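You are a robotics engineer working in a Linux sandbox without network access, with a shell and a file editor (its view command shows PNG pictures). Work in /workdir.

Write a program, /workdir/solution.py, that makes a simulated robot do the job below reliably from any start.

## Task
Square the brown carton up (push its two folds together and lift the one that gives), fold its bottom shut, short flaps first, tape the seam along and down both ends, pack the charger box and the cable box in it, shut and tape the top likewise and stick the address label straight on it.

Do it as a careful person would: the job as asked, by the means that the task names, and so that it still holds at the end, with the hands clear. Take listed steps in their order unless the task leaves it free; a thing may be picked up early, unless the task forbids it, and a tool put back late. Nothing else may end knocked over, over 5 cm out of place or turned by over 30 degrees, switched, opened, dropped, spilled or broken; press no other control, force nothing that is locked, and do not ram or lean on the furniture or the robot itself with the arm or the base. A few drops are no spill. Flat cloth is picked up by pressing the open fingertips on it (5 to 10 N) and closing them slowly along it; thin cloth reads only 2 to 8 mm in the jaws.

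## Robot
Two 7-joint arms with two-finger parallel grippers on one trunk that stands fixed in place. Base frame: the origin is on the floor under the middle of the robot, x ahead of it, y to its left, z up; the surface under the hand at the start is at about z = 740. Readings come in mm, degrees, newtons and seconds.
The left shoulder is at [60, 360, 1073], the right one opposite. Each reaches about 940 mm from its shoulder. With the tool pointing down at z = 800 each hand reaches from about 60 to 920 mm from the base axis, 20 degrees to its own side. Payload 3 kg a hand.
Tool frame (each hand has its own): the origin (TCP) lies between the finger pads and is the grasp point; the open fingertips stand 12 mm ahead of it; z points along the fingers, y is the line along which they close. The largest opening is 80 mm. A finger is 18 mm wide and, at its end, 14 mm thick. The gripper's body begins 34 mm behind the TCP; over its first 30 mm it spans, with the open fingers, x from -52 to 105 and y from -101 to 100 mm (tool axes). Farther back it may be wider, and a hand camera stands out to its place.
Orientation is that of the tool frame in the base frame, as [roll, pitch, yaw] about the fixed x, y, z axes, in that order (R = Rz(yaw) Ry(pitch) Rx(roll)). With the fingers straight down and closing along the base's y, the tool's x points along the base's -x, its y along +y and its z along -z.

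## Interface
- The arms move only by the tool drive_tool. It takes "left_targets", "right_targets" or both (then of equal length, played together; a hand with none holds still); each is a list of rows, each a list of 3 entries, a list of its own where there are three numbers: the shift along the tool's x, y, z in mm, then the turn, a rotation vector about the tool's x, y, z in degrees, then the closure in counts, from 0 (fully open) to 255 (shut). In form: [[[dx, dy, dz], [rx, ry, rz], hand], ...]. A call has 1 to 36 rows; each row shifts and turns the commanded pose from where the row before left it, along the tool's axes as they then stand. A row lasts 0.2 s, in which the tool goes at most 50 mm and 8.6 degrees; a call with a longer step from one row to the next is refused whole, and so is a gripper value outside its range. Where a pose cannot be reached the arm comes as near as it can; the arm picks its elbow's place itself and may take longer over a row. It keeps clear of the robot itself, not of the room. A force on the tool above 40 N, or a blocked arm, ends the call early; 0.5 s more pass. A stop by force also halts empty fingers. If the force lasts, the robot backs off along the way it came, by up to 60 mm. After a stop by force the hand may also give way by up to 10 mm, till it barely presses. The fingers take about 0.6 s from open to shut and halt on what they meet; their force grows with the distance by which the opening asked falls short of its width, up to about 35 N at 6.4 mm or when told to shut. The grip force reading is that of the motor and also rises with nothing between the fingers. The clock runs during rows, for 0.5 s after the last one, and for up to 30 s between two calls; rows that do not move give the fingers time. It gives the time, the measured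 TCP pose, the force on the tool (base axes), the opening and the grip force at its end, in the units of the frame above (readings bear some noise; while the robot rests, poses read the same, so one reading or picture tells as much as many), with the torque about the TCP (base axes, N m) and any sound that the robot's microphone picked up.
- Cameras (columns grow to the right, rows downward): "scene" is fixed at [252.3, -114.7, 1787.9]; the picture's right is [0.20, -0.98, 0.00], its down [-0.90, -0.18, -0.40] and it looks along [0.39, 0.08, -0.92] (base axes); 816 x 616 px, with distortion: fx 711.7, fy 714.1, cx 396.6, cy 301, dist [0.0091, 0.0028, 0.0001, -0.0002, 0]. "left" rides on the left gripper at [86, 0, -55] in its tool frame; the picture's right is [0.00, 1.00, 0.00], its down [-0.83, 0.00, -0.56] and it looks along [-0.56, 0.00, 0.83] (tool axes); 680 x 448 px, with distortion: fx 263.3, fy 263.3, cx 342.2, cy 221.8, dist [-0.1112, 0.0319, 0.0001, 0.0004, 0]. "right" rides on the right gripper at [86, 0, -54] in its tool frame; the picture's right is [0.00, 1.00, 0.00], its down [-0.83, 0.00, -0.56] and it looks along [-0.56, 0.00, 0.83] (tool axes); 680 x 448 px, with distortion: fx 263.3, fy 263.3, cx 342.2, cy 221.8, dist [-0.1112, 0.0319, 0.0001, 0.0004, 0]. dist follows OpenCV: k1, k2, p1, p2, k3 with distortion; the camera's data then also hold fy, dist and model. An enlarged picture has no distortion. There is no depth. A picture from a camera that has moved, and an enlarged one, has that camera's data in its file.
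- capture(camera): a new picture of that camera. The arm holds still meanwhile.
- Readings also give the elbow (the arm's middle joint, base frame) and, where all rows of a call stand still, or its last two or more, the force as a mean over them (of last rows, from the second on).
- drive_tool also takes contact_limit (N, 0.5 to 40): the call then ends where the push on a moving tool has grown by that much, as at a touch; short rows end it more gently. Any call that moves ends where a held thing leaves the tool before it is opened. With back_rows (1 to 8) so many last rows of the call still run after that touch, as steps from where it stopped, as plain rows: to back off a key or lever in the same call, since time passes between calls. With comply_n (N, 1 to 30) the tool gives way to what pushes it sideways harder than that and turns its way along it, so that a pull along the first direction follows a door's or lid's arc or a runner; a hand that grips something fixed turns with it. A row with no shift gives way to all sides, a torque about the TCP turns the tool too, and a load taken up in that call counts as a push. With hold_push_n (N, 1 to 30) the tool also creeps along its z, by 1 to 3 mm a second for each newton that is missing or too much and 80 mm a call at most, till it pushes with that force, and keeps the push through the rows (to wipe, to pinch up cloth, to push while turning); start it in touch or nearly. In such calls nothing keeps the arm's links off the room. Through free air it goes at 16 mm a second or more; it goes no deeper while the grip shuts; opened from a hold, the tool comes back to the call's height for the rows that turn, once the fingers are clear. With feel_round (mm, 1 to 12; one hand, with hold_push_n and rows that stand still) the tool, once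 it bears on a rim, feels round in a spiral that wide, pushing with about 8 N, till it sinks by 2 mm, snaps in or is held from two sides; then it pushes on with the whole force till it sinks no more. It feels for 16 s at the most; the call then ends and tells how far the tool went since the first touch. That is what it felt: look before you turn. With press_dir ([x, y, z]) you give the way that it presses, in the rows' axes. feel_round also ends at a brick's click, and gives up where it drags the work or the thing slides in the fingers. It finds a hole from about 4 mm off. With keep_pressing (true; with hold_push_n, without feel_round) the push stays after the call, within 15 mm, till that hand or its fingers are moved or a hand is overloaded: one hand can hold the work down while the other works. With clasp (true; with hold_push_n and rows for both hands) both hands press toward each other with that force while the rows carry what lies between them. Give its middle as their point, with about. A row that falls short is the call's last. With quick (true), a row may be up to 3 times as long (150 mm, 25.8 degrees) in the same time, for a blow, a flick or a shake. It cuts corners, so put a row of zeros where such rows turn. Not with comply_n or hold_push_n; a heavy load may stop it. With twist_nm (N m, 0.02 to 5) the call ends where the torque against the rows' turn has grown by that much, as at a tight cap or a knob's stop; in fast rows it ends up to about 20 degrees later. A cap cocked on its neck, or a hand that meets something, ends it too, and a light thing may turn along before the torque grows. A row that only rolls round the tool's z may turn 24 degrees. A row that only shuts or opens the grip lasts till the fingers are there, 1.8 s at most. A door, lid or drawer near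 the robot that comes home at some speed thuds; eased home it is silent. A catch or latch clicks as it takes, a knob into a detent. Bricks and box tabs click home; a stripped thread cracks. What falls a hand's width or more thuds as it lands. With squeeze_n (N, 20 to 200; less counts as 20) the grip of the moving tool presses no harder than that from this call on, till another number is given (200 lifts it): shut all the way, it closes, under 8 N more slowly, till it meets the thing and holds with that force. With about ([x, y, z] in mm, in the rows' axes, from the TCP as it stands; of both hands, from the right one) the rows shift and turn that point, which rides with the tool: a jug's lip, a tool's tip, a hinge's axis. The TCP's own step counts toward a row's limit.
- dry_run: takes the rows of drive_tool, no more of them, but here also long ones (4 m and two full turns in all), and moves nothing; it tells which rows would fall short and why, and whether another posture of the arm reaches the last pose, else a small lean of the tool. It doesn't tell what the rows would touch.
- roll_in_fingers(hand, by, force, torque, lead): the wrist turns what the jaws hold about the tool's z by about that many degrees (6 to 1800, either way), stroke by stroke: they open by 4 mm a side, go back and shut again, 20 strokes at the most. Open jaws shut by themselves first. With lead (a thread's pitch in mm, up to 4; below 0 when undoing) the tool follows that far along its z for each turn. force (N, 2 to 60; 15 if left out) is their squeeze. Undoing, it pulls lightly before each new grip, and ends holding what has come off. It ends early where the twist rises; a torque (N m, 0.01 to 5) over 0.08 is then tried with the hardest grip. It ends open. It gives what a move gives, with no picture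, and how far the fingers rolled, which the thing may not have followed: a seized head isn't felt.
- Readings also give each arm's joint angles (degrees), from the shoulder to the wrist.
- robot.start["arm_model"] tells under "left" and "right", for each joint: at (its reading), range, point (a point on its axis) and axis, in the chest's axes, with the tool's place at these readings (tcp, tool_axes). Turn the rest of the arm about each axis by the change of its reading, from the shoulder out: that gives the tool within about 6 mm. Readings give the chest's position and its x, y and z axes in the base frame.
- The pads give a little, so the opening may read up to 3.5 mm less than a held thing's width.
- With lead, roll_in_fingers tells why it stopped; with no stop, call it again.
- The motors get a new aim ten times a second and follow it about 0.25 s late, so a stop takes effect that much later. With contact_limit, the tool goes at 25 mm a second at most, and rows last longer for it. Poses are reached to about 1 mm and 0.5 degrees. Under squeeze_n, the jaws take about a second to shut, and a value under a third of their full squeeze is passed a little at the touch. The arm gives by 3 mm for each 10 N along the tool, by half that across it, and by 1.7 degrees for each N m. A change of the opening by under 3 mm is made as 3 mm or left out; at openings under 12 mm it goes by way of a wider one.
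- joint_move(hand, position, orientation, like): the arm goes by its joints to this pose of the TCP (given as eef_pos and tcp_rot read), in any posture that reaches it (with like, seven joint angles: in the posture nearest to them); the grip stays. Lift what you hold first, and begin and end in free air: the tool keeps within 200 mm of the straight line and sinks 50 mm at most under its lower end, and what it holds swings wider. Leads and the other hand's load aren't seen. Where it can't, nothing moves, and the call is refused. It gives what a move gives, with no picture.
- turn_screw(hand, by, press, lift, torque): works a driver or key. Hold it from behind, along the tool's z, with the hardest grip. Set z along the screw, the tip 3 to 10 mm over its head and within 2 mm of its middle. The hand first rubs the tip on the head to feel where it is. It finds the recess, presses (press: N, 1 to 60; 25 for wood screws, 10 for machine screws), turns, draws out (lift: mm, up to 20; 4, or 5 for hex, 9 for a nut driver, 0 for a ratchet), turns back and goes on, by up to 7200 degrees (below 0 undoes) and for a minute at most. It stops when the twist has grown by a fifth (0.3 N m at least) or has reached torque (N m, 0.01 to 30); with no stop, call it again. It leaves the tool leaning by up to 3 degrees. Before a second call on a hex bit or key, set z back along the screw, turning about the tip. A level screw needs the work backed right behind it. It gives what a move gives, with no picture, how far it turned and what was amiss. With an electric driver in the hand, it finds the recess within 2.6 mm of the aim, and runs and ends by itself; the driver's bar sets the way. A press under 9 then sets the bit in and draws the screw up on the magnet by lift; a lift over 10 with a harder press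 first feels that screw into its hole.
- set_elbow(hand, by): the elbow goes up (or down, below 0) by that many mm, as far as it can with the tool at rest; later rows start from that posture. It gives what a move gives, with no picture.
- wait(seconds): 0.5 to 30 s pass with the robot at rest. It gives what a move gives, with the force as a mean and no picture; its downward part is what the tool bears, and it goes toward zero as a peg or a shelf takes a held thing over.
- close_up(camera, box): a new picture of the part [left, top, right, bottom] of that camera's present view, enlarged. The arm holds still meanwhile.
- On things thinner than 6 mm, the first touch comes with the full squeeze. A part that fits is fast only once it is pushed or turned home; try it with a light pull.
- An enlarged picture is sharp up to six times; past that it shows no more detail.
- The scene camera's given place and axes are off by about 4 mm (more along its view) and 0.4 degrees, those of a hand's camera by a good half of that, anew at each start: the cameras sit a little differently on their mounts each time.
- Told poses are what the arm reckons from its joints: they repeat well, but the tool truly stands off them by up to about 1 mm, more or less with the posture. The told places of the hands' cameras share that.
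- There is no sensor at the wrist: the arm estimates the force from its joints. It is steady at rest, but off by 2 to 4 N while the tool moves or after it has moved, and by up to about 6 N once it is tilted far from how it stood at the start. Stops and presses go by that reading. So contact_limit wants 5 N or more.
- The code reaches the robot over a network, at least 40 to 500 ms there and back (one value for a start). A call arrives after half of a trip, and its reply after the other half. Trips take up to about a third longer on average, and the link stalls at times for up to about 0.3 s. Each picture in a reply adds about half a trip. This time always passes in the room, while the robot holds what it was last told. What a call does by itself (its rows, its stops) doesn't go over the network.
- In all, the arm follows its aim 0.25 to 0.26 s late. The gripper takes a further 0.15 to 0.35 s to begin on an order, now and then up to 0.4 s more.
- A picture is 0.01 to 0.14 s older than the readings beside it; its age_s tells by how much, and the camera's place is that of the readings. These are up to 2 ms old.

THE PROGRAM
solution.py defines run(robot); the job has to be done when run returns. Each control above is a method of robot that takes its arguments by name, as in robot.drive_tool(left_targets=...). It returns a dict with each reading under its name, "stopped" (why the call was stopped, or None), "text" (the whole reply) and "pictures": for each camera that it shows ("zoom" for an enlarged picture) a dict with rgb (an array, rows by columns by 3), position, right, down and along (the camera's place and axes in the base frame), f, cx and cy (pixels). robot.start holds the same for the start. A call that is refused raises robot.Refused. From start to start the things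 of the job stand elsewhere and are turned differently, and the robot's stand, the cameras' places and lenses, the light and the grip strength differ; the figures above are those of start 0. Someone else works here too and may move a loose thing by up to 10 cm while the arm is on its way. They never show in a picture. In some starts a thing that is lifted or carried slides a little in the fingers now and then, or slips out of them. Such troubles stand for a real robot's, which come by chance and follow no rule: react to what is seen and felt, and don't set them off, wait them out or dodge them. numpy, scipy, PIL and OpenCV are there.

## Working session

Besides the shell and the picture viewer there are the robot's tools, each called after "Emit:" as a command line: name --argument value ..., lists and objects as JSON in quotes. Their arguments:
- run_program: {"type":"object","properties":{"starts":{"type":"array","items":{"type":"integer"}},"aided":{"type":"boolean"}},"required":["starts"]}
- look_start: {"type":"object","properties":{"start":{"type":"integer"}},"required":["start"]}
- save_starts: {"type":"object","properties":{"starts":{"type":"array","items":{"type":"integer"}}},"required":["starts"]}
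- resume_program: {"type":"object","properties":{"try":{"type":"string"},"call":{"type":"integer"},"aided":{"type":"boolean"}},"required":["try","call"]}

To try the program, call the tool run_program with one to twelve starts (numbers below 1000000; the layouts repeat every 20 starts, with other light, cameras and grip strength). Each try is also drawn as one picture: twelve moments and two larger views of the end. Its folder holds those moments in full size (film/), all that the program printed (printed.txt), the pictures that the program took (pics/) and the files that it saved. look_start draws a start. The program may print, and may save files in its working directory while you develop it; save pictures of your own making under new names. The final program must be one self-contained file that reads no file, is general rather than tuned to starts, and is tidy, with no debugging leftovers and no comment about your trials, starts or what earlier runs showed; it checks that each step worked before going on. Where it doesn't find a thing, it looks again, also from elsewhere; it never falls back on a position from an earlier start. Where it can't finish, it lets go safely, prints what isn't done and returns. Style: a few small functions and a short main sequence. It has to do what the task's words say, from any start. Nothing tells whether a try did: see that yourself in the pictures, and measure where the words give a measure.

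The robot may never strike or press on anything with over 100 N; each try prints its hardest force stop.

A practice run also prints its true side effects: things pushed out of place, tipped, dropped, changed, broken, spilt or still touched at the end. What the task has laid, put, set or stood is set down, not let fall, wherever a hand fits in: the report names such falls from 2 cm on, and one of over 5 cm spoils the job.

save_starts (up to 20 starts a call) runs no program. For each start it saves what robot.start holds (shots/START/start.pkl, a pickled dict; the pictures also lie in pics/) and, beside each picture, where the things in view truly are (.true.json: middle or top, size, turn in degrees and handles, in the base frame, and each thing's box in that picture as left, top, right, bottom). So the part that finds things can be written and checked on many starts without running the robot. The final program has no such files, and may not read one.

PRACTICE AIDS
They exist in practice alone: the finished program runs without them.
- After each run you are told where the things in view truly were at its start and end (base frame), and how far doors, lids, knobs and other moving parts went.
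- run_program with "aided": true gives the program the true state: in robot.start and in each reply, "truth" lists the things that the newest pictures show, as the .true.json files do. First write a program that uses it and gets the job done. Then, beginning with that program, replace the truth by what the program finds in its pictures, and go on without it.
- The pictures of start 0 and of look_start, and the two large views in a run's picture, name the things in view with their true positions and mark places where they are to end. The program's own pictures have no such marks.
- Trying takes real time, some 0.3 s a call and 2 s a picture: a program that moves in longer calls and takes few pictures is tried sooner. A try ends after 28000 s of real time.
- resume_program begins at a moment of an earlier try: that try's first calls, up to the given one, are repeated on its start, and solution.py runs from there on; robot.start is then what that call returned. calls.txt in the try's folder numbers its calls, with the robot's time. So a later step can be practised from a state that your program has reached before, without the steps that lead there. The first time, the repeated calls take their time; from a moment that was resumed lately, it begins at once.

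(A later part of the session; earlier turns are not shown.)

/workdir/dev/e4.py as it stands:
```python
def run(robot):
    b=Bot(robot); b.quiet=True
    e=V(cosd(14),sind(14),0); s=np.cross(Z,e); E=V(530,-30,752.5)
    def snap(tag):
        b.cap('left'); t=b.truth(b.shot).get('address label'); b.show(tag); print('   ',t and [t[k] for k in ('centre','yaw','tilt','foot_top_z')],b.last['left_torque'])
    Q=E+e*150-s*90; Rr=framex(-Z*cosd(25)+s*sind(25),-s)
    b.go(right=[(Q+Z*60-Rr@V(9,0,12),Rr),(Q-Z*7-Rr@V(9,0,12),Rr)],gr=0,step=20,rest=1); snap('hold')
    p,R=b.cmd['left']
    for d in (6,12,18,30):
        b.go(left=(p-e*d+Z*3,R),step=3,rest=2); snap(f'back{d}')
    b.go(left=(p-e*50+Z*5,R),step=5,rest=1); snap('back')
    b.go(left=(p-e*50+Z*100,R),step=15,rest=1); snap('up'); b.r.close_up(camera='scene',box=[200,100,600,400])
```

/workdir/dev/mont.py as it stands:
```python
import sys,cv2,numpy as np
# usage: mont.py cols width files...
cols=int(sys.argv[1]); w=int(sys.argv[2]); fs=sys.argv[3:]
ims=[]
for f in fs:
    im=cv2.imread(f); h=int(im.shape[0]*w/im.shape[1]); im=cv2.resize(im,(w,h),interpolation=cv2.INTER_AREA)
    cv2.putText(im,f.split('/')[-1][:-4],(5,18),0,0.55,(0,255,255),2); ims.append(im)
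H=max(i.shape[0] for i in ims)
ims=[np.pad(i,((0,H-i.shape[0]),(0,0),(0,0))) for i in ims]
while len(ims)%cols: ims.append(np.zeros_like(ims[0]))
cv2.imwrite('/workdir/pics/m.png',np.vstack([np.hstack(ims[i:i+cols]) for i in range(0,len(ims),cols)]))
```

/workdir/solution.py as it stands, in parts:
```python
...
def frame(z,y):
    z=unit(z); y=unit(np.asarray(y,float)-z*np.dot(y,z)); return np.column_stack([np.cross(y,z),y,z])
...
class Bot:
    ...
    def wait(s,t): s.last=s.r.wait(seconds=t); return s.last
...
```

Emit:
resume_program --try "036_start18" --call 25 --aided true

```text
start 18: the program crashed; ended at 41 s after 1 calls; force stops 0; side effects: pc label is still touched; picture: runs/037_start18/film.png
truly, at the start (base frame, mm): charger box middle [480.0, 192.0, 758.0], turned -118.0 degrees; brown carton inside top [592.0, 42.0, 813.0], turned -166.0 degrees; cable box middle [508.0, 335.0, 753.0], turned -173.0 degrees; address label middle [836.0, 187.0, 815.0], turned -73.0 degrees; brown carton back top flap middle [488.0, -119.0, 751.0], turned to 0.0 degrees (shut 90.0, open 0.0); brown carton back wall middle [467.0, -36.0, 751.0], turned to 178.0 degrees (shut 90.0, open 0.0); brown carton right top flap middle [458.0, -123.0, 744.0], turned to -0.0 degrees (shut 90.0, open 0.0); brown carton front top flap middle [624.0, -85.0, 742.0], turned to 0.0 degrees (shut 90.0, open 0.0); brown carton left top flap middle [652.0, -74.0, 748.0], turned to 0.0 degrees (shut 90.0, open 0.0); brown carton right wall middle [438.0, -43.0, 744.0], turned to 2.0 degrees (shut 90.0, open 0.0); brown carton left wall middle [632.0, 6.0, 748.0], turned to 2.0 degrees (shut 90.0, open 0.0); brown carton back bottom flap middle [446.0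, 48.0, 751.0], turned to 0.0 degrees (shut 90.0, open 0.0); brown carton right bottom flap middle [418.0, 37.0, 744.0], turned to -0.0 degrees (shut 90.0, open 0.0); brown carton front bottom flap middle [582.0, 82.0, 742.0], turned to 0.0 degrees (shut 90.0, open 0.0); brown carton left bottom flap middle [612.0, 86.0, 748.0], turned to 0.0 degrees (shut 90.0, open 0.0)
truly, at the end (base frame, mm): brown carton middle [599.0, -3.0, 742.0], turned -165.0 degrees; charger box middle [480.0, 192.0, 758.0], turned -118.0 degrees; brown carton inside top [587.0, 41.0, 813.0], turned -165.0 degrees; cable box middle [508.0, 335.0, 753.0], turned -173.0 degrees; address label middle [597.0, -14.0, 766.0], turned -75.0 degrees; brown carton left wall middle [628.0, 5.0, 748.0], turned to 2.0 degrees (shut 90.0, open 0.0); brown carton back wall middle [463.0, -38.0, 751.0], turned to 178.0 degrees (shut 90.0, open 0.0); brown carton front top flap middle [621.0, -86.0, 742.0], turned to 0.0 degrees (shut 90.0, open 0.0); brown carton left top flap middle [649.0, -75.0, 748.0], turned to 0.0 degrees (shut 90.0, open 0.0); brown carton front bottom flap middle [577.0, 81.0, 742.0], turned to 0.1 degrees (shut 90.0, open 0.0); brown carton back top flap middle [485.0, -122.0, 751.0], turned to 0.0 degrees (shut 90.0, open 0.0); brown carton left bottom flap middle [607.0, 85.0, 748.0], turned to 0.0 degrees (shut 90.0, open 0.0); brown carton right wall middle [434.0, -46.0, 744.0], turned to 2.0 degrees (shut 90.0, open 0.0); brown carton back bottom flap middle [441.0, 46.0, 751.0], turned to 0.0 degrees (shut 90.0, open 0.0); brown carton right top flap middle [455.0, -125.0, 744.0], turned to -0.0 degrees (shut 90.0, open 0.0); leaflet middle [946.0, -117.0, 873.0], turned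 -89.0 degrees
truly, parts that move: brown carton back top flap turns from 90 (shut) to 0 (open) degrees: 0 at the start, 0 to 0 on the way, 0 at the end; brown carton back wall turns from 90 (shut) to 0 (open) degrees: 178 at the start, 178 to 178 on the way, 178 at the end; brown carton right top flap turns from 90 (shut) to 0 (open) degrees: -0 at the start, -0 to -0 on the way, -0 at the end; brown carton front top flap turns from 90 (shut) to 0 (open) degrees: 0 at the start, 0 to 0 on the way, 0 at the end; brown carton left top flap turns from 90 (shut) to 0 (open) degrees: 0 at the start, 0 to 0 on the way, 0 at the end; brown carton right wall turns from 90 (shut) to 0 (open) degrees: 2 at the start, 2 to 2 on the way, 2 at the end; brown carton left wall turns from 90 (shut) to 0 (open) degrees: 2 at the start, 2 to 2 on the way, 2 at the end; brown carton back bottom flap turns from 90 (shut) to 0 (open) degrees: 0 at the start, 0 to 0 on the way, 0 at the end
   !! right hand out of reach, approached as far as the arm can: row 14 (row 14: joint 7 at its end (1 is at the shoulder); short by 8.0 mm and 8.0 degrees)
FAIL t40.7 L [554.4 -25.3 787.2] e[0. 0. 0.]/0.0 F[ 0.  -1.1  0.3] o14.2 R [ 672.3 -146.4  855.5] e[0. 0. 0.]/0.0 F[-1.2 -0.2 -0.7] o0.0
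[ 49.5  37.3 -11.7 114.7 -54.7  19.6  15.9] [-12.9  35.2  28.7 114.6  91.3  29.7 118.9]
Traceback (most recent call last):
  File "solution.py", line 205, in run
    b.go(right=[(Q+Z*60-Rr@V(9,0,12),Rr),(Q-Z*7-Rr@V(9,0,12),Rr)],gr=0,step=20,rest=1); snap('hold')
    ~~~~^^^^^^^^^^^^^^^^^^^^^^^^^^^^^^^^^^^^^^^^^^^^^^^^^^^^^^^^^^^^^^^^^^^^^^^^^^^^^^
  File "solution.py", line 60, in go
    if s.strict and 'contact_limit' not in kw: s.show('FAIL'); print(s.q('left'),s.q('right')); raise SystemError('stop')
                                                                                                ^^^^^^^^^^^^^^^^^^^^^^^^^
SystemError: stop
```

```bash
cd /workdir; python dev/mont.py 4 470 $(ls runs/037_start18/pics/*left.png | tail -7) $(ls runs/037_start18/pics/*zoom.png | tail -1)
```

```text
ls: cannot access 'runs/037_start18/pics/*left.png': No such file or directory
```

View /workdir/pics/m.png

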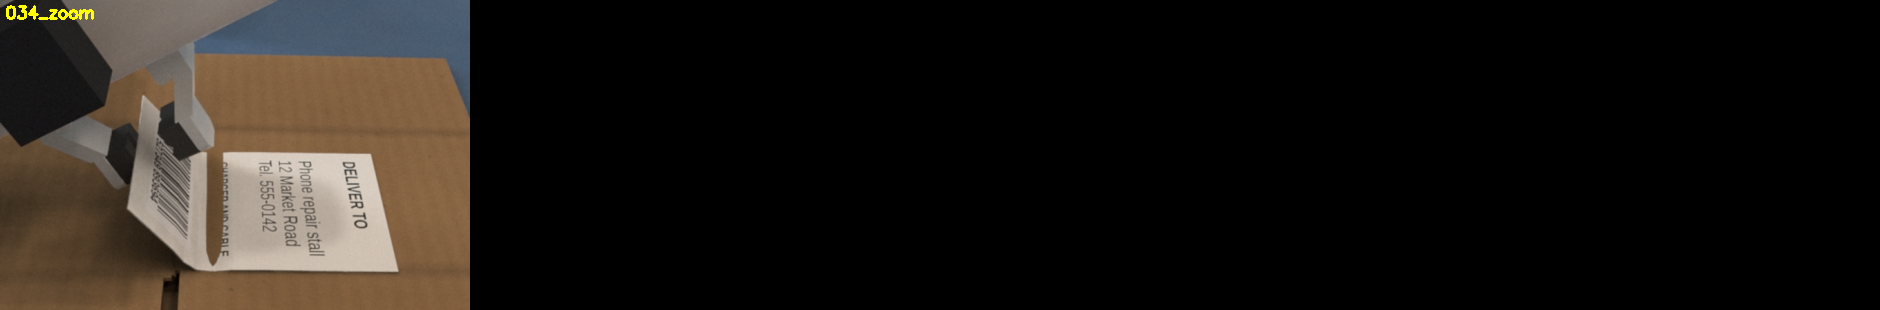

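```bash
cd /workdir; sed -i 's/Rr=framex(-Z\*cosd(25)+s\*sind(25),-s)/Rr=framex(-Z*cosd(40)+s*sind(40),s)/; s/V(9,0,12)/V(-9,0,12)/g' dev/e4.py; cat dev/lib.py dev/sq.py dev/st.py dev/e4.py > solution.py
```

```text
(no output)
```

Emit:
resume_program --try "036_start18" --call 25 --aided true

```text
start 18: the program ran to its end; ended at 56 s after 15 calls; force stops 0; side effects: pc carton left top is still touched; picture: runs/038_start18/film.png
truly, at the start (base frame, mm): charger box middle [480.0, 192.0, 758.0], turned -118.0 degrees; brown carton inside top [592.0, 42.0, 813.0], turned -166.0 degrees; cable box middle [508.0, 335.0, 753.0], turned -173.0 degrees; address label middle [836.0, 187.0, 815.0], turned -73.0 degrees; brown carton back top flap middle [488.0, -119.0, 751.0], turned to 0.0 degrees (shut 90.0, open 0.0); brown carton back wall middle [467.0, -36.0, 751.0], turned to 178.0 degrees (shut 90.0, open 0.0); brown carton right top flap middle [458.0, -123.0, 744.0], turned to -0.0 degrees (shut 90.0, open 0.0); brown carton front top flap middle [624.0, -85.0, 742.0], turned to 0.0 degrees (shut 90.0, open 0.0); brown carton left top flap middle [652.0, -74.0, 748.0], turned to 0.0 degrees (shut 90.0, open 0.0); brown carton right wall middle [438.0, -43.0, 744.0], turned to 2.0 degrees (shut 90.0, open 0.0); brown carton left wall middle [632.0, 6.0, 748.0], turned to 2.0 degrees (shut 90.0, open 0.0); brown carton back bottom flap middle [446.0, 48.0, 751.0], turned to 0.0 degrees (shut 90.0, open 0.0); brown carton right bottom flap middle [418.0, 37.0, 744.0], turned to -0.0 degrees (shut 90.0, open 0.0); brown carton front bottom flap middle [582.0, 82.0, 742.0], turned to 0.0 degrees (shut 90.0, open 0.0); brown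 carton left bottom flap middle [612.0, 86.0, 748.0], turned to 0.0 degrees (shut 90.0, open 0.0)
truly, at the end (base frame, mm): brown carton middle [599.0, -3.0, 742.0], turned -165.0 degrees; brown carton inside top [588.0, 40.0, 814.0], turned -165.0 degrees; address label middle [590.0, -16.0, 752.0], turned -75.0 degrees; brown carton left top flap middle [649.0, -75.0, 748.0], turned to 0.5 degrees (shut 90.0, open 0.0); brown carton front top flap middle [621.0, -86.0, 742.0], turned to -0.0 degrees (shut 90.0, open 0.0); brown carton left wall middle [628.0, 5.0, 748.0], turned to 2.0 degrees (shut 90.0, open 0.0); brown carton back wall middle [464.0, -38.0, 751.0], turned to 178.0 degrees (shut 90.0, open 0.0); brown carton back top flap middle [486.0, -122.0, 751.0], turned to 0.0 degrees (shut 90.0, open 0.0); brown carton back bottom flap middle [442.0, 45.0, 751.0], turned to 0.0 degrees (shut 90.0, open 0.0); brown carton right top flap middle [456.0, -126.0, 744.0], turned to -0.0 degrees (shut 90.0, open 0.0); brown carton left bottom flap middle [607.0, 85.0, 748.0], turned to 0.0 degrees (shut 90.0, open 0.0); brown carton front bottom flap middle [577.0, 81.0, 742.0], turned to 0.1 degrees (shut 90.0, open 0.0); leaflet middle [946.0, -117.0, 873.0], turned -89.0 degrees; label feeder middle [861.0, 195.0, 777.0], turned -73.0 degrees; red tape gun middle [716.0, -436.0, 769.0], turned -3.0 degrees
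truly, parts that move: brown carton back top flap turns from 90 (shut) to 0 (open) degrees: 0 at the start, 0 to 0 on the way, 0 at the end; brown carton back wall turns from 90 (shut) to 0 (open) degrees: 178 at the start, 178 to 178 on the way, 178 at the end; brown carton right top flap turns from 90 (shut) to 0 (open) degrees: -0 at the start, -0 to -0 on the way, -0 at the end; brown carton front top flap turns from 90 (shut) to 0 (open) degrees: 0 at the start, 0 to 0 on the way, -0 at the end; brown carton left top flap turns from 90 (shut) to 0 (open) degrees: 0 at the start, 0 to 0.5 on the way, 0.5 at the end; brown carton right wall turns from 90 (shut) to 0 (open) degrees: 2 at the start, 2 to 2 on the way, 2 at the end; brown carton left wall turns from 90 (shut) to 0 (open) degrees: 2 at the start, 2 to 2 on the way, 2 at the end; brown carton back bottom flap turns from 90 (shut) to 0 (open) degrees: 0 at the start, 0 to 0 on the way, 0 at the end
hold t40.6 L [554.2 -25.1 787.4] e[-0.1 -0.3  0. ]/0.1 F[-0.3 -1.7 -1.3] o14.2 R [697.8 -82.  762.6] e[ 0.3 -0.2  2.1]/0.5 F[-1.4 -1.5  4.6] o0.0
    [[597.0, -14.0, 766.0], -75.0, 2, [749.0, 782.0]] [-0.01, -0.15, -0.1]
back6 t42.9 L [547.  -26.2 786.5] e[-1.5  0.1 -3.9]/0.4 F[ 1.2 -1.7 -1.8] o14.2 R [697.8 -82.  762.6] e[ 0.3 -0.2  2.1]/0.4 F[-1.5 -1.5  4.7] o0.0
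    [[595.0, -15.0, 763.0], -75.0, 2, [749.0, 777.0]] [0.06, 0.05, -0.01]
back12 t44.9 L [541.9 -27.2 786.6] e[-0.8  0.5 -3.8]/0.4 F[ 2.1 -1.5 -2.2] o14.2 R [697.8 -82.  762.6] e[ 0.3 -0.2  2.1]/0.4 F[-1.5 -1.5  4.6] o0.0
    [[593.0, -15.0, 761.0], -75.0, 2, [749.0, 773.0]] [0.27, 0.11, 0.1]
back18 t47.0 L [535.4 -29.5 786.7] e[-1.4 -0.3 -3.7]/0.5 F[ 0.8 -1.7 -1.9] o14.2 R [697.8 -82.  762.6] e[ 0.3 -0.2  2.1]/0.4 F[-1.3 -1.3  4.6] o0.0
    [[590.0, -16.0, 752.0], -75.0, 2, [749.0, 754.0]] [0.2, -0.01, 0.01]
back30 t49.5 L [524.1 -32.  787.1] e[-1.1  0.1 -3.3]/0.4 F[ 2.1 -1.9 -0.8] o14.2 R [697.8 -81.9 762.6] e[ 0.3 -0.1  2.1]/0.4 F[-1.3 -1.3  4.6] o0.0
    [[590.0, -16.0, 752.0], -75.0, 2, [749.0, 754.0]] [0.06, 0.13, 0.28]
back t52.1 L [504.5 -36.9 789.5] e[-1.3 -0.  -2.9]/0.4 F[ 1.2 -2.1 -0.5] o14.2 R [697.9 -81.9 762.6] e[ 0.4 -0.1  2.1]/0.4 F[-1.4 -1.4  4.5] o0.0
    [[590.0, -16.0, 752.0], -75.0, 2, [749.0, 754.0]] [0.07, 0.02, 0.15]
up t54.9 L [505.3 -36.5 883.9] e[-0.5  0.4 -3.5]/0.4 F[ 0.5 -1.2 -1.3] o14.2 R [697.9 -81.9 762.6] e[ 0.4 -0.1  2.1]/0.4 F[-1.2 -1.3  4.5] o0.0
    [[590.0, -16.0, 752.0], -75.0, 2, [749.0, 754.0]] [-0.11, -0.15, 0.0]
```

```bash
cd /workdir; python dev/mont.py 4 470 $(ls runs/038_start18/pics/*left.png | tail -7) $(ls runs/038_start18/pics/*zoom.png | tail -1)
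```

```text
(no output)
```

View /workdir/pics/m.png

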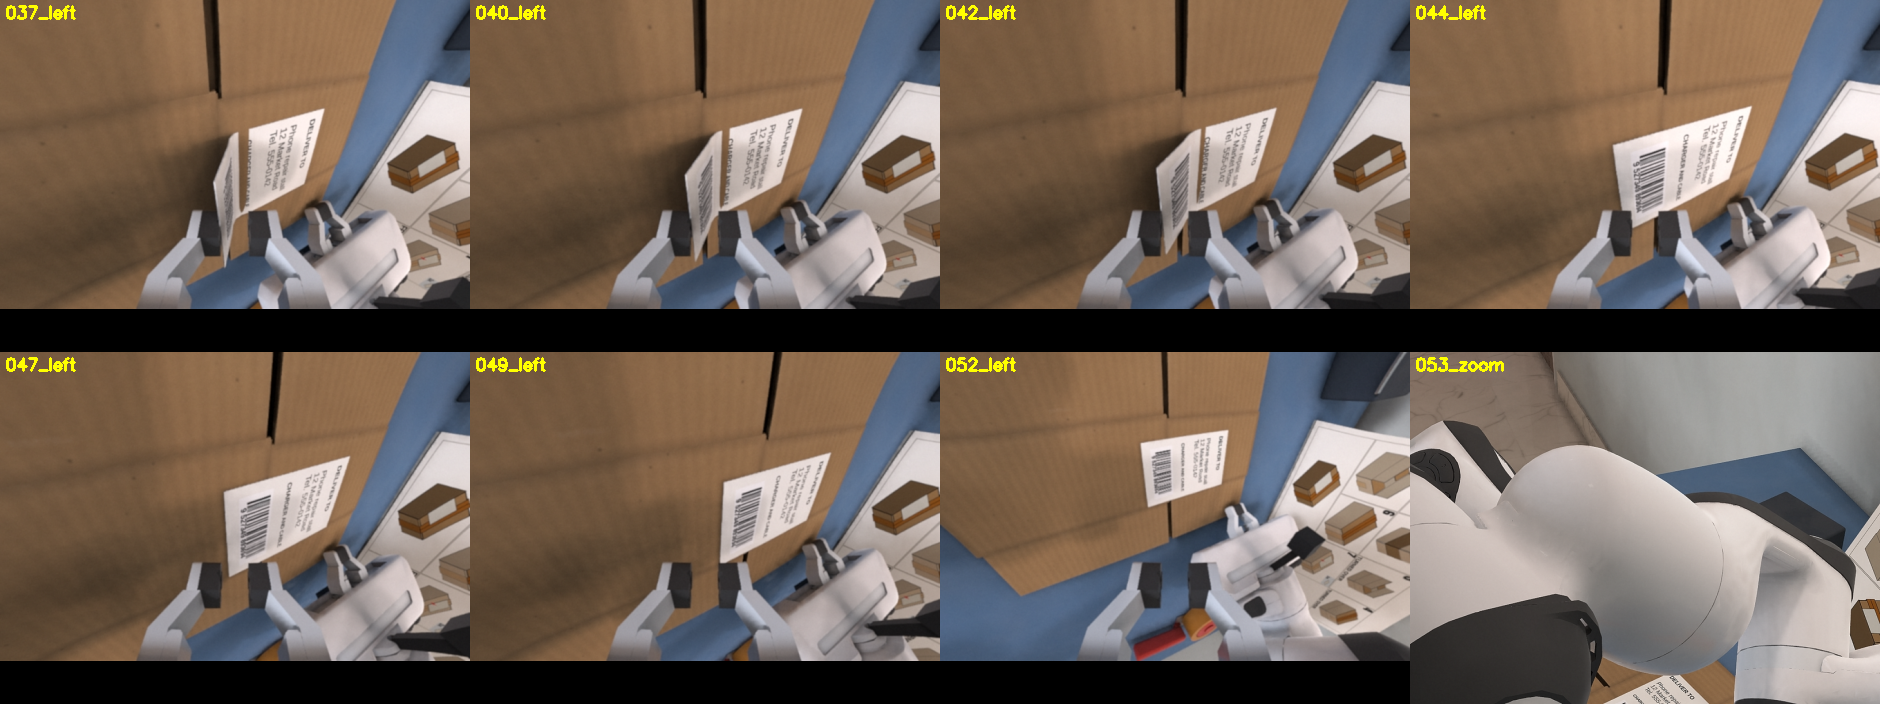

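```bash
cd /workdir
mkdir -p dev/p; cat > dev/p/1_base.py <<'EOF'
"""Squares up, tapes, packs, shuts and labels the brown carton.

Lengths are in mm, angles in degrees, forces in N, all in the base frame.
A pose is a pair (position of the TCP, rotation matrix of the tool).
"""
import cv2
import numpy as np
from scipy.optimize import minimize
from scipy.spatial.transform import Rotation

X, Y, Z = np.eye(3)
HANDS = {'left': 1, 'right': -1}
TABLE = 740.0
DOWN = np.diag([-1.0, 1.0, -1.0])
HOME = {'left': np.array([430.0, 330.0, 1120.0]), 'right': np.array([430.0, -380.0, 1120.0])}

# The carton: half its inner length and width, its card, its flaps, and how far the
# hinges of the long and the short flaps lie from the middle of the walls.
HALF_LENGTH, HALF_WIDTH, CARD, FLAP = 100.0, 70.0, 3.0, 71.0
LONG_HINGE, SHORT_HINGE = 50.5, 47.0
BOTTOM_UP, TOP_UP = LONG_HINGE + FLAP - 0.7, LONG_HINGE + CARD  # height of the walls' middle
BOXES = {'charger': (85.0, 52.0, 36.0), 'cable': (100.0, 48.0, 26.0)}
GUN_GRIP = np.array([-50.0, -16.0, 27.0])  # in the frame of the lying gun
ROLLER, ROLLER_RADIUS = np.array([-192.0, -35.5, 0.0]), 11.0  # in the tool frame
LABEL_LENGTH, LABEL_WIDTH, LABEL_TAB, FEEDER_HEIGHT = 114.0, 76.0, 37.0, 75.0


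class Hitch(Exception):
    """A step did not go as it should."""


# ---------------------------------------------------------------- geometry

def sin(angle):
    return np.sin(np.radians(angle))


def cos(angle):
    return np.cos(np.radians(angle))


def wrap(angle, period=360):
    return (angle + period / 2) % period - period / 2


def heading(angle):
    return np.array([cos(angle), sin(angle), 0.0])


def spin(axis, angle):
    return Rotation.from_rotvec(np.asarray(axis) * angle, degrees=True).as_matrix()


def turn_between(start, end):
    return Rotation.from_matrix(start.T @ end).as_rotvec(degrees=True)


def tool_pose(point, fingers, camera, at=(0, 0, 0)):
    """The pose with the tool's z and x along the given ways and its point `at` on `point`."""
    side = np.cross(fingers, camera)
    side /= np.linalg.norm(side)
    axes = np.column_stack([np.cross(side, fingers), side, fingers])
    return point - axes @ at, axes


def shifted(pose, by):
    return pose[0] + by, pose[1]


def lean_and_roll(hand, axes):
    """Splits a tool's turn from DOWN into a lean and a roll (camera inward is positive)."""
    across = np.cross(-Z, axes[:, 2])
    size = np.linalg.norm(across)
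    lean = across / max(size, 1e-9) * np.degrees(np.arctan2(size, -axes[2, 2]))
    camera = spin(lean, -1) @ axes[:, 0]
    return lean, np.degrees(np.arctan2(-HANDS[hand] * camera[1], -camera[0]))


class Place:
    """Where a thing stands on the table: u is its long way, v points to the left of that."""

    def __init__(self, x, y, yaw, *shape):
        self.x, self.y, self.yaw, self.shape = x, y, yaw, shape
        self.u, self.v = heading(yaw), heading(yaw + 90)

    def at(self, along=0.0, across=0.0, up=0.0):
        return np.array([self.x, self.y, TABLE + up]) + along * self.u + across * self.v

    def distance(self, other):
        return np.hypot(self.x - other.x, self.y - other.y)

    def facing(self, yaw):
        """The same place of a thing with like ends, with u the way that is nearer to yaw."""
        return Place(self.x, self.y, yaw + wrap(self.yaw - yaw, 180), *self.shape)


# Where the work is done: in easy reach of both arms, in front of the things at the back.
FLAT_STATION = Place(468, -110, -100)
FLAP_STATION = Place(505, -40, 80)
TAPE_STATION = Place(520, -40, 8)
LABEL_STATION = Place(490, -130, 0)
PARKING = (Place(420, 262, 180), Place(545, 262, 180))


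# ---------------------------------------------------------------- arms

class Arms:
    """Drives both hands along poses and keeps the last readings."""

    def __init__(self, robot):
        self.robot, self.reply, self.heard = robot, robot.start, ''
        self.aim = {hand: self.pose(hand) for hand in HANDS}
        self.gap = {hand: 80.0 for hand in HANDS}

    def pose(self, hand):
        axes = Rotation.from_euler('xyz', self.reply[hand + '_tcp_rot'], degrees=True)
        return np.array(self.reply[hand + '_eef_pos']), axes.as_matrix()

    def opening(self, hand):
        return self.reply[hand + '_opening']

    def move(self, step=45.0, turn=8.0, rest=0, gap=None, touch=None, **paths):
        """Goes through a pose or a list of poses for each hand named, the hands in step."""
        paths = {hand: [self.aim[hand]] + (path if isinstance(path, list) else [path])
                 for hand, path in paths.items()}
        rows = {hand: [] for hand in paths}
        for leg in range(1, max(map(len, paths.values()))):
            ends = {hand: (path + path[-1:] * leg)[leg - 1:leg + 1] for hand, path in paths.items()}
            count = int(np.ceil(max(max(np.linalg.norm(b[0] - a[0]) / step,
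                                        np.linalg.norm(turn_between(a[1], b[1])) / turn, 0.5)
                                    for a, b in ends.values())))
            for hand, (a, b) in ends.items():
                rows[hand] += [(a[0] + (b[0] - a[0]) * part, a[1] @ spin(turn_between(a[1], b[1]), part))
                               for part in np.arange(1, count + 1) / count]
        for hand in rows:
            rows[hand] += rows[hand][-1:] * rest
            self.gap[hand] = self.gap[hand] if gap is None else gap
        self.heard = ''
        for first in range(0, len(rows[hand]), 36):
            if self.drive({hand: poses[first:first + 36] for hand, poses in rows.items()}, touch):
                return True
        return False

    def drive(self, rows, touch):
        """One call of drive_tool. Tells whether it ended at the touch asked for."""
        order = {} if touch is None else {'contact_limit': touch}
        for hand, poses in rows.items():
            closure = int(round(255 * (1 - self.gap[hand] / 80)))
            order[hand + '_targets'] = [
                [(a[1].T @ (b[0] - a[0])).tolist(), turn_between(a[1], b[1]).tolist(), closure]
                for a, b in zip([self.aim[hand]] + poses, poses)]
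        self.reply = self.robot.drive_tool(**order)
        self.aim.update({hand: poses[-1] for hand, poses in rows.items()})
        lines = self.reply['text'].split('\n')
        self.heard += ' '.join(line for line in lines if line.startswith('heard'))
        trouble = self.reply['stopped'] or ' '.join(line for line in lines if 'short by' in line)
        if trouble:
            self.aim = {hand: self.pose(hand) for hand in HANDS}
            if touch is None or 'contact' not in trouble:
                raise Hitch(trouble)
        return bool(trouble)

    def fly(self, gap=None, step=45.0, **goals):
        """Goes through free air, each wrist rolling the way round that its joint allows."""
        ends, count = {}, 1
        for hand, (point, axes) in goals.items():
            lean, roll = lean_and_roll(hand, self.aim[hand][1])
            joint = self.reply[hand + '_joint angles'][6]
            start = np.r_[self.aim[hand][0], lean, joint + wrap(roll - joint)]
            lean, roll = lean_and_roll(hand, axes)
            way = np.r_[point, lean, wrap(roll + 55) - 55] - start
            ends[hand] = start, way
            count = max(count, np.linalg.norm(way[:3]) / step, np.linalg.norm(way[3:]) / 7.9)
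        parts = np.linspace(0, 1, int(np.ceil(count)) + 1)[1:, None]
        self.move(gap=gap, **{
            hand: [(s[:3], spin(s[3:6], 1) @ spin(Z, HANDS[hand] * s[6]) @ DOWN) for s in start + parts * way]
            for hand, (start, way) in ends.items()})

    def both(self, pairs, **how):
        """Moves through a list of (left pose, right pose)."""
        return self.move(left=[pair[0] for pair in pairs], right=[pair[1] for pair in pairs], **how)

    def jaws(self, hand, gap):
        self.move(gap=gap, rest=4, **{hand: self.aim[hand]})

    def home(self, *hands):
        self.fly(**{hand: (HOME[hand], DOWN) for hand in hands or HANDS})
EOF
cat > dev/p/3_steps.py <<'EOF'


# ---------------------------------------------------------------- the two small boxes

def pick_box(arms, box, offset, pitch):
    """Takes a box by its top edges, `offset` along it, and lifts it. The camera is on its u side."""
    length, width, height = box.shape
    grasp = tool_pose(box.at(offset, 0, height - (6 if pitch == 0 else -1)),
                      box.u * sin(pitch) - Z * cos(pitch), box.u)
    arms.fly(left=shifted(grasp, 110 * Z), gap=min(80, width + 24))
    arms.move(left=[shifted(grasp, 25 * Z), grasp], step=20)
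    arms.jaws('left', 0)
    if abs(arms.opening('left') - width) > 6:
        raise Hitch('the box is not in the jaws')
    arms.move(left=shifted(grasp, 130 * Z), step=25)
    return grasp


def grasp_room(box, offset, label):
    """How far the hand's body and camera would stay from the label feeder at this grasp."""
    points = [box.at(offset + side, across) for side in (-19, 19) for across in (-101, -60, 60, 101)]
    points += [box.at(offset + 107), box.at(offset - 52)]
    local = np.array([[(p - label.at(14)) @ label.u, (p - label.at(14)) @ label.v] for p in points])
    return (np.abs(local) - [72, 60]).max(axis=1).min()


def park_box(arms, name, seen, spot):
    box = locate(arms, 'left', name, seen[name])
    options = [(Place(box.x, box.y, box.yaw + flip, *box.shape), offset)
               for flip in (0, 180) for offset in (0, -15, 15, -30, 30)]
    box, offset = max(options, key=lambda o: min(grasp_room(*o, seen['label']), 25)
                      - abs(o[1]) / 10 - 12 * o[0].u[0])
    grasp = pick_box(arms, box, offset, 0)
    rest = tool_pose(spot.at(offset, 0, grasp[0][2] - TABLE + 0.5), -Z, spot.u)
    arms.fly(left=shifted(rest, 130 * Z))
    arms.move(left=[shifted(rest, 15 * Z), shifted(rest, 7 * Z), rest], step=25)
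    arms.jaws('left', min(80, box.shape[1] + 20))
    arms.move(left=shifted(rest, 130 * Z))
    seen[name] = Place(spot.x, spot.y, spot.yaw, *box.shape)


def clear_the_middle(arms, seen):
    """Parks both boxes at the left, first the one whose spot is freer."""
    names = list(BOXES)
    first, spot = max(((i, j) for i in (0, 1) for j in (0, 1)),
                      key=lambda o: seen[names[1 - o[0]]].distance(PARKING[o[1]]))
    attempt(arms, park_box, names[first], seen, PARKING[spot])
    attempt(arms, park_box, names[1 - first], seen, PARKING[1 - spot])


def pack_box(arms, name, seen, below):
    """Lays a box crosswise in the carton, on what is `below` mm high there.

    The hand's body stays above the rim, so a box that has to go deeper is held by one
    end, slanting, and is let go when its other end is down.
    """
    carton = seen['carton'] = locate(arms, 'left', 'open', seen['carton'], TOP_UP)
    box = locate(arms, 'left', name, seen[name]).facing(180)
    length, width, height = box.shape
    floor = TOP_UP - SHORT_HINGE + CARD / 2 + below
    level = max(floor + height + 2, TOP_UP + SHORT_HINGE - 33)
    reach = length - 10 if below == 0 else length / 2 + 22
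    slant = next(a for a in range(40) if reach * sin(a) + (height + 2) * cos(a) >= level - floor - 0.01)
    pick_box(arms, box, length / 2 - reach, slant + 6)
    rest = tool_pose(carton.at(0, -10, level), carton.v * sin(6) - Z * cos(6), carton.v)
    arms.move(left=shifted(arms.aim['left'], 130 * Z))
    arms.fly(left=shifted(rest, 200 * Z))
    arms.move(left=[shifted(rest, 40 * Z), shifted(rest, 20 * Z), shifted(rest, 8 * Z), rest], step=25, rest=1)
    arms.jaws('left', width + 14)
    arms.move(left=shifted(rest, 170 * Z), step=30)
    return height


# ---------------------------------------------------------------- squaring and turning the carton

def drag(arms, place, goal, height):
    """Slides the carton over the table under the right hand's open fingertips."""
    turn = wrap(goal.yaw - place.yaw)
    camera = 255 + wrap(place.yaw + 90 + turn / 2 - 255, 180) - turn / 2
    start = tool_pose(place.at(up=height + 6), -Z, heading(camera))
    middle = shifted(start, goal.at() - place.at())
    end = middle[0], spin(Z, turn) @ middle[1]
    arms.fly(right=shifted(start, 100 * Z), gap=80)
    arms.move(right=[shifted(start, 16 * Z), shifted(start, 8 * Z), start], step=30)
    arms.move(right=[middle, end], step=15, turn=4, rest=1)
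    arms.move(right=shifted(end, 100 * Z))


def bring_flat_carton(arms, seen):
    for _ in range(4):
        flat = seen['carton'] = locate(arms, 'right', 'flat', seen['carton'])
        if flat.distance(FLAT_STATION) < 15 and abs(wrap(flat.yaw - FLAT_STATION.yaw)) < 5:
            return flat
        drag(arms, flat, FLAT_STATION, 12)
    raise Hitch('the flat carton does not follow the fingers')


def square_up(arms, seen):
    """Pushes the two folds together and lifts the right one, far past square, so that it stays."""
    flat = bring_flat_carton(arms, seen)
    u, left_fold, hinge, edge = flat.u, flat.at(-170), flat.at(30, up=CARD), (-9, 0, 12)

    def stop(push, up=1.8):
        return tool_pose(left_fold + u * push + Z * up, u * sin(3) - Z * cos(3), -u, edge)

    def lift(angle, push):
        fold = hinge + (2 * HALF_WIDTH - push) * (u * cos(angle) + Z * sin(angle))
        return tool_pose(fold + Z * np.interp(angle, [2, 12], [0.8, 0]), -Z, u, edge)

    def opened(angle):
        push = np.interp(angle, [8, 25], [11, 3])
        if angle > 48:  # the left hand gives way to the rising wall
            push = min(push, (59 * cos(angle) - 3) / sin(angle) - 39 if angle < 100 else -56 - (angle - 100) * 12)
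        return (stop(max(push, -170), np.interp(angle, [100, 110], [1.8, 100])),
                lift(angle, np.interp(angle, [8, 25, 45, 60, 100, 125], [11, 6, 6, 8, 8, 2])))

    arms.fly(left=stop(-12, 120), right=shifted(lift(2, -12), 120 * Z), gap=50)
    arms.both([(stop(-12), lift(2, -12))], step=25, rest=1)
    arms.both([(stop(11), lift(2, 11))], step=3, rest=1)
    angles = np.interp(np.arange(1, 41), [0, 8, 16, 24, 32, 40], [2, 16, 45, 80, 110, 133])
    arms.both([opened(angle) for angle in angles[:24]])
    arms.both([opened(angle) for angle in angles[24:]])
    arms.robot.wait(seconds=8)
    arms.move(right=[lift(angle, np.interp(angle, [90, 120], [-4, 0])) for angle in np.linspace(130, 78, 14)])
    arms.both([(stop(-170, 260), shifted(arms.aim['right'], 70 * u + 110 * Z))])
    arms.home('left')
    front = flat.at(-70)
    tube = seen['carton'] = locate(arms, 'right', 'tube', Place(front[0], front[1], flat.yaw, 90))
    if abs(tube.shape[0] - 90) > 15:
        raise Hitch('the carton does not stay square')


def tip_over(arms, start, end, axis, half, outline, rolls, leans, skew=0.0):
    """Clasps the carton between the fingertips of both hands and turns it about `axis`.

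    The clasp goes from `start` to above `end`. `outline` holds the carton's corners as seen
    from the clasp; `rolls` and `leans` are the hands' first and last roll and lean.
    """
    def clasp(point, part, gap):
        turn = spin(axis, part * (rolls[1] - rolls[0]))
        lean = np.interp(part, [0, 1], leans)
        turn = turn @ spin(np.cross(axis, Z), skew)
        camera = turn @ spin(axis, rolls[0]) @ Z
        return [tool_pose(point + side * axis * (half + gap + 9 * abs(sin(lean))),
                          -side * turn @ axis * cos(lean) - camera * sin(lean), camera, (0, 0, 12))
                for side in (1, -1)]

    def carried(part, lift):
        point = start + (end - start) * part
        point[2] = TABLE + lift - min((spin(axis, part * (rolls[1] - rolls[0])) @ c)[2] for c in outline)
        return point

    left, right = clasp(start + 130 * Z, 0, 60)
    arms.fly(left=left, right=right, gap=50)
    arms.both([clasp(start, 0, 40), clasp(start, 0, 12)], step=30)
    arms.both([clasp(start, 0, -6)], step=4, rest=1)
    arms.both([clasp(carried(part, 8), part, -6) for part in np.linspace(0, 1, 1 + abs(rolls[1] - rolls[0]) // 5)])
    arms.both([clasp(carried(1, -1), 1, -6)], step=4, rest=1)
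    arms.both([clasp(carried(1, -1), 1, 12)], step=6)
    arms.both([clasp(carried(1, 20), 1, 60), clasp(carried(1, 170), 1, 90)])
    arms.home()


def stand_bottom_up(arms, seen):
    tube = seen['carton']
    skew = 90 - tube.shape[0]
    grip = tube.at(97 * sin(skew) / cos(skew), -15, 100)
    outline = [tube.v * (along + 15) + Z * (up - 100) for along in (-122, 122) for up in (0, 143)]
    end = FLAP_STATION.at() - tube.v * 28
    end += tube.u * ((grip - end) @ tube.u)
    tip_over(arms, grip, end, -tube.u, HALF_LENGTH + CARD, outline, (-15, 75), (15, 15), skew)
    middle = end - tube.v * 28
    seen['carton'] = locate(arms, 'left', 'open', Place(middle[0], middle[1], tube.yaw + 180, 0, 0), BOTTOM_UP)


def turn_over(arms, seen):
    carton = seen['carton'] = locate(arms, 'left', 'shut', seen['carton'], BOTTOM_UP)
    outline = [carton.u * along + Z * (up - 105) for along in (-103, 103) for up in (0, BOTTOM_UP + TOP_UP)]
    tip_over(arms, carton.at(up=105), carton.at(), carton.v, HALF_WIDTH + CARD, outline, (-180, 0), (-15, 15))
    seen['carton'] = locate(arms, 'left', 'open', Place(carton.x, carton.y, carton.yaw, 0, 0), TOP_UP)


# ---------------------------------------------------------------- flaps

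def on_flap(hinge, out, angle, radius, off=0.0):
    """A point `off` outside a flap's inner face; the flap's angle is 0 upright and 90 shut."""
    return hinge + radius * (Z * cos(angle) - out * sin(angle)) + off * (out * cos(angle) + Z * sin(angle))


def fingertip(point, out, tilt, edge, camera=1):
    """The pose of a hand that leans outward by `tilt`, with an edge of its fingertips on `point`."""
    return tool_pose(point, -out * sin(tilt) - Z * cos(tilt), camera * out * cos(tilt) - camera * Z * sin(tilt),
                     (edge, 0, 12))


def hinges(carton, middle, long):
    """For the left hand and the right: the middle of its flap's hinge, and the way out from there."""
    out, half, up = (carton.v, HALF_WIDTH, LONG_HINGE) if long else (carton.u, HALF_LENGTH, SHORT_HINGE)
    return [(carton.at(up=middle + up) + side * half * out, side * out) for side in (1, -1)]


def spread_flaps(arms, seen, middle, long):
    """Bends two opposite flaps outward, so that they stay out of the way."""
    carton, far = seen['carton'], -95 if long else -60

    def pair(angle, radius, tilt, off):
        return [fingertip(on_flap(hinge, out, angle, radius, off), out, tilt, 9)
                for hinge, out in hinges(carton, middle, long)]

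    left, right = pair(0, 150, 35, 40)
    arms.fly(left=left, right=right, gap=0)
    arms.both([pair(0, 100, 35, -15), pair(0, 50, 35, -22)], step=30)
    arms.both([pair(angle, 50, np.interp(angle, [-90, -20], [5, 35]), np.interp(angle, [-30, 0], [0, -15]))
               for angle in np.linspace(0, far, 9)[1:]] + [pair(far + 35, 60, 5, -5), pair(-30, 170, 5, 0)])
    arms.home()
    carton = seen['carton'] = locate(arms, 'left', 'open', carton, middle)
    if carton.shape[0 if long else 1] > far / 4:
        raise Hitch('the flaps do not stay open')


def fold_short_flaps(arms, seen, middle):
    """Folds the short flaps in, far past shut, so that they stay shut."""
    carton = seen['carton'] = locate(arms, 'left', 'open', seen['carton'], middle)
    first = min(carton.shape[1], 0) - 12

    def pair(angle, lift=0.0):
        def point(hinge, out):
            if angle < 0:
                return on_flap(hinge, out, angle, FLAP, CARD) - 20 * Z
            return on_flap(hinge, out, angle, np.interp(angle, [80, 100], [50, 32]), CARD)
        return [fingertip(point(hinge, out) + lift * Z, out, np.interp(angle, [90, 140], [10, 0]),
                          np.interp(angle, [75, 85], [-9, 9])) for hinge, out in hinges(carton, middle, False)]

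    left, right = pair(first, 90)
    arms.fly(left=left, right=right, gap=0)
    arms.both([pair(first)], step=30)
    arms.both([pair(angle) for angle in np.r_[np.arange(first + 9, 165, 9.3), 168]], rest=13)
    arms.both([pair(150), pair(120), pair(90, 5), pair(30, 90)])
    arms.home()


def swing(arms, seen, middle, goal):
    """Pinches a spread long flap with the right hand and slides the carton round to `goal`."""
    carton = locate(arms, 'left', 'open', seen['carton'], middle)
    arms.home('left')
    hinge, out = hinges(carton, middle, True)[1]
    point = on_flap(hinge, out, carton.shape[0], 54, CARD / 2)
    up = on_flap(0, out, carton.shape[0], 1)
    grasp = tool_pose(point, -up, -carton.u)
    arms.fly(right=shifted(grasp, 60 * up + 60 * Z), gap=50)
    arms.move(right=[shifted(grasp, 50 * up), grasp], step=25)
    arms.jaws('right', 0)
    if not 1 < arms.opening('right') < 7:
        raise Hitch('the flap is not in the jaws')
    turn = wrap(goal.yaw - carton.yaw)
    arms.move(rest=1, right=[(carton.at(up=1) + (goal.at() - carton.at()) * part
                              + spin(Z, turn * part) @ (point - carton.at()), spin(Z, turn * part) @ grasp[1])
                             for part in np.linspace(0, 1, 14)[1:]])
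    arms.jaws('right', 50)
    pose = shifted(arms.aim['right'], -50 * arms.aim['right'][1][:, 2])
    arms.move(right=[pose, shifted(pose, 90 * Z)])
    arms.home('right')
    seen['carton'] = locate(arms, 'left', 'open', Place(goal.x, goal.y, goal.yaw, *carton.shape), middle)
    if abs(wrap(seen['carton'].yaw - goal.yaw)) > 8 or seen['carton'].distance(goal) > 25:
        raise Hitch('the carton did not follow the hand')


def on_top(carton, middle, along, across, up, side=1):
    """The pose of a fingertip on the shut flaps, the hand leaning far out to its side."""
    return fingertip(carton.at(along, across, middle + TOP_UP + up), side * carton.v, 55, 9, -1)


def fold_long_flaps(arms, seen, middle):
    """Shuts the long flaps and leaves the left hand pressing on the seam."""
    carton = seen['carton']
    first = carton.shape[0] - 12

    def pair(angle, gap=0.0, lift=0.0):
        poses = []
        for (hinge, out), last in zip(hinges(carton, middle, True), (48, 34)):
            hinge = hinge + HOLD * carton.u
            point = (on_flap(hinge, out, angle, FLAP, CARD) - 20 * Z if angle < 0 else
                     on_flap(hinge, out, angle, np.interp(angle, [0, 40, 90], [51, 49, last]), CARD))
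            poses.append(fingertip(point + gap * out + lift * Z, out, np.interp(angle, [0, 80], [10, 55]),
                                   np.interp(angle, [40, 65], [9, -9]), -1))
        return poses

    left, right = pair(first, 15, 100)
    arms.fly(left=left, right=right, gap=0)
    arms.both([pair(first, 15)], step=30)
    arms.both([pair(angle) for angle in np.linspace(first, 92, 16)])
    arms.move(left=[on_top(carton, middle, HOLD, across, up) for across, up in ((22, 2), (-8, 2), (-8, -6))],
              right=on_top(carton, middle, HOLD, -36, -3, -1), step=8, rest=1)
    arms.move(right=[on_top(carton, middle, HOLD, -50, 20, -1), on_top(carton, middle, HOLD, -140, 130, -1)])
    arms.home('right')
EOF
```

```text
(no output)
```

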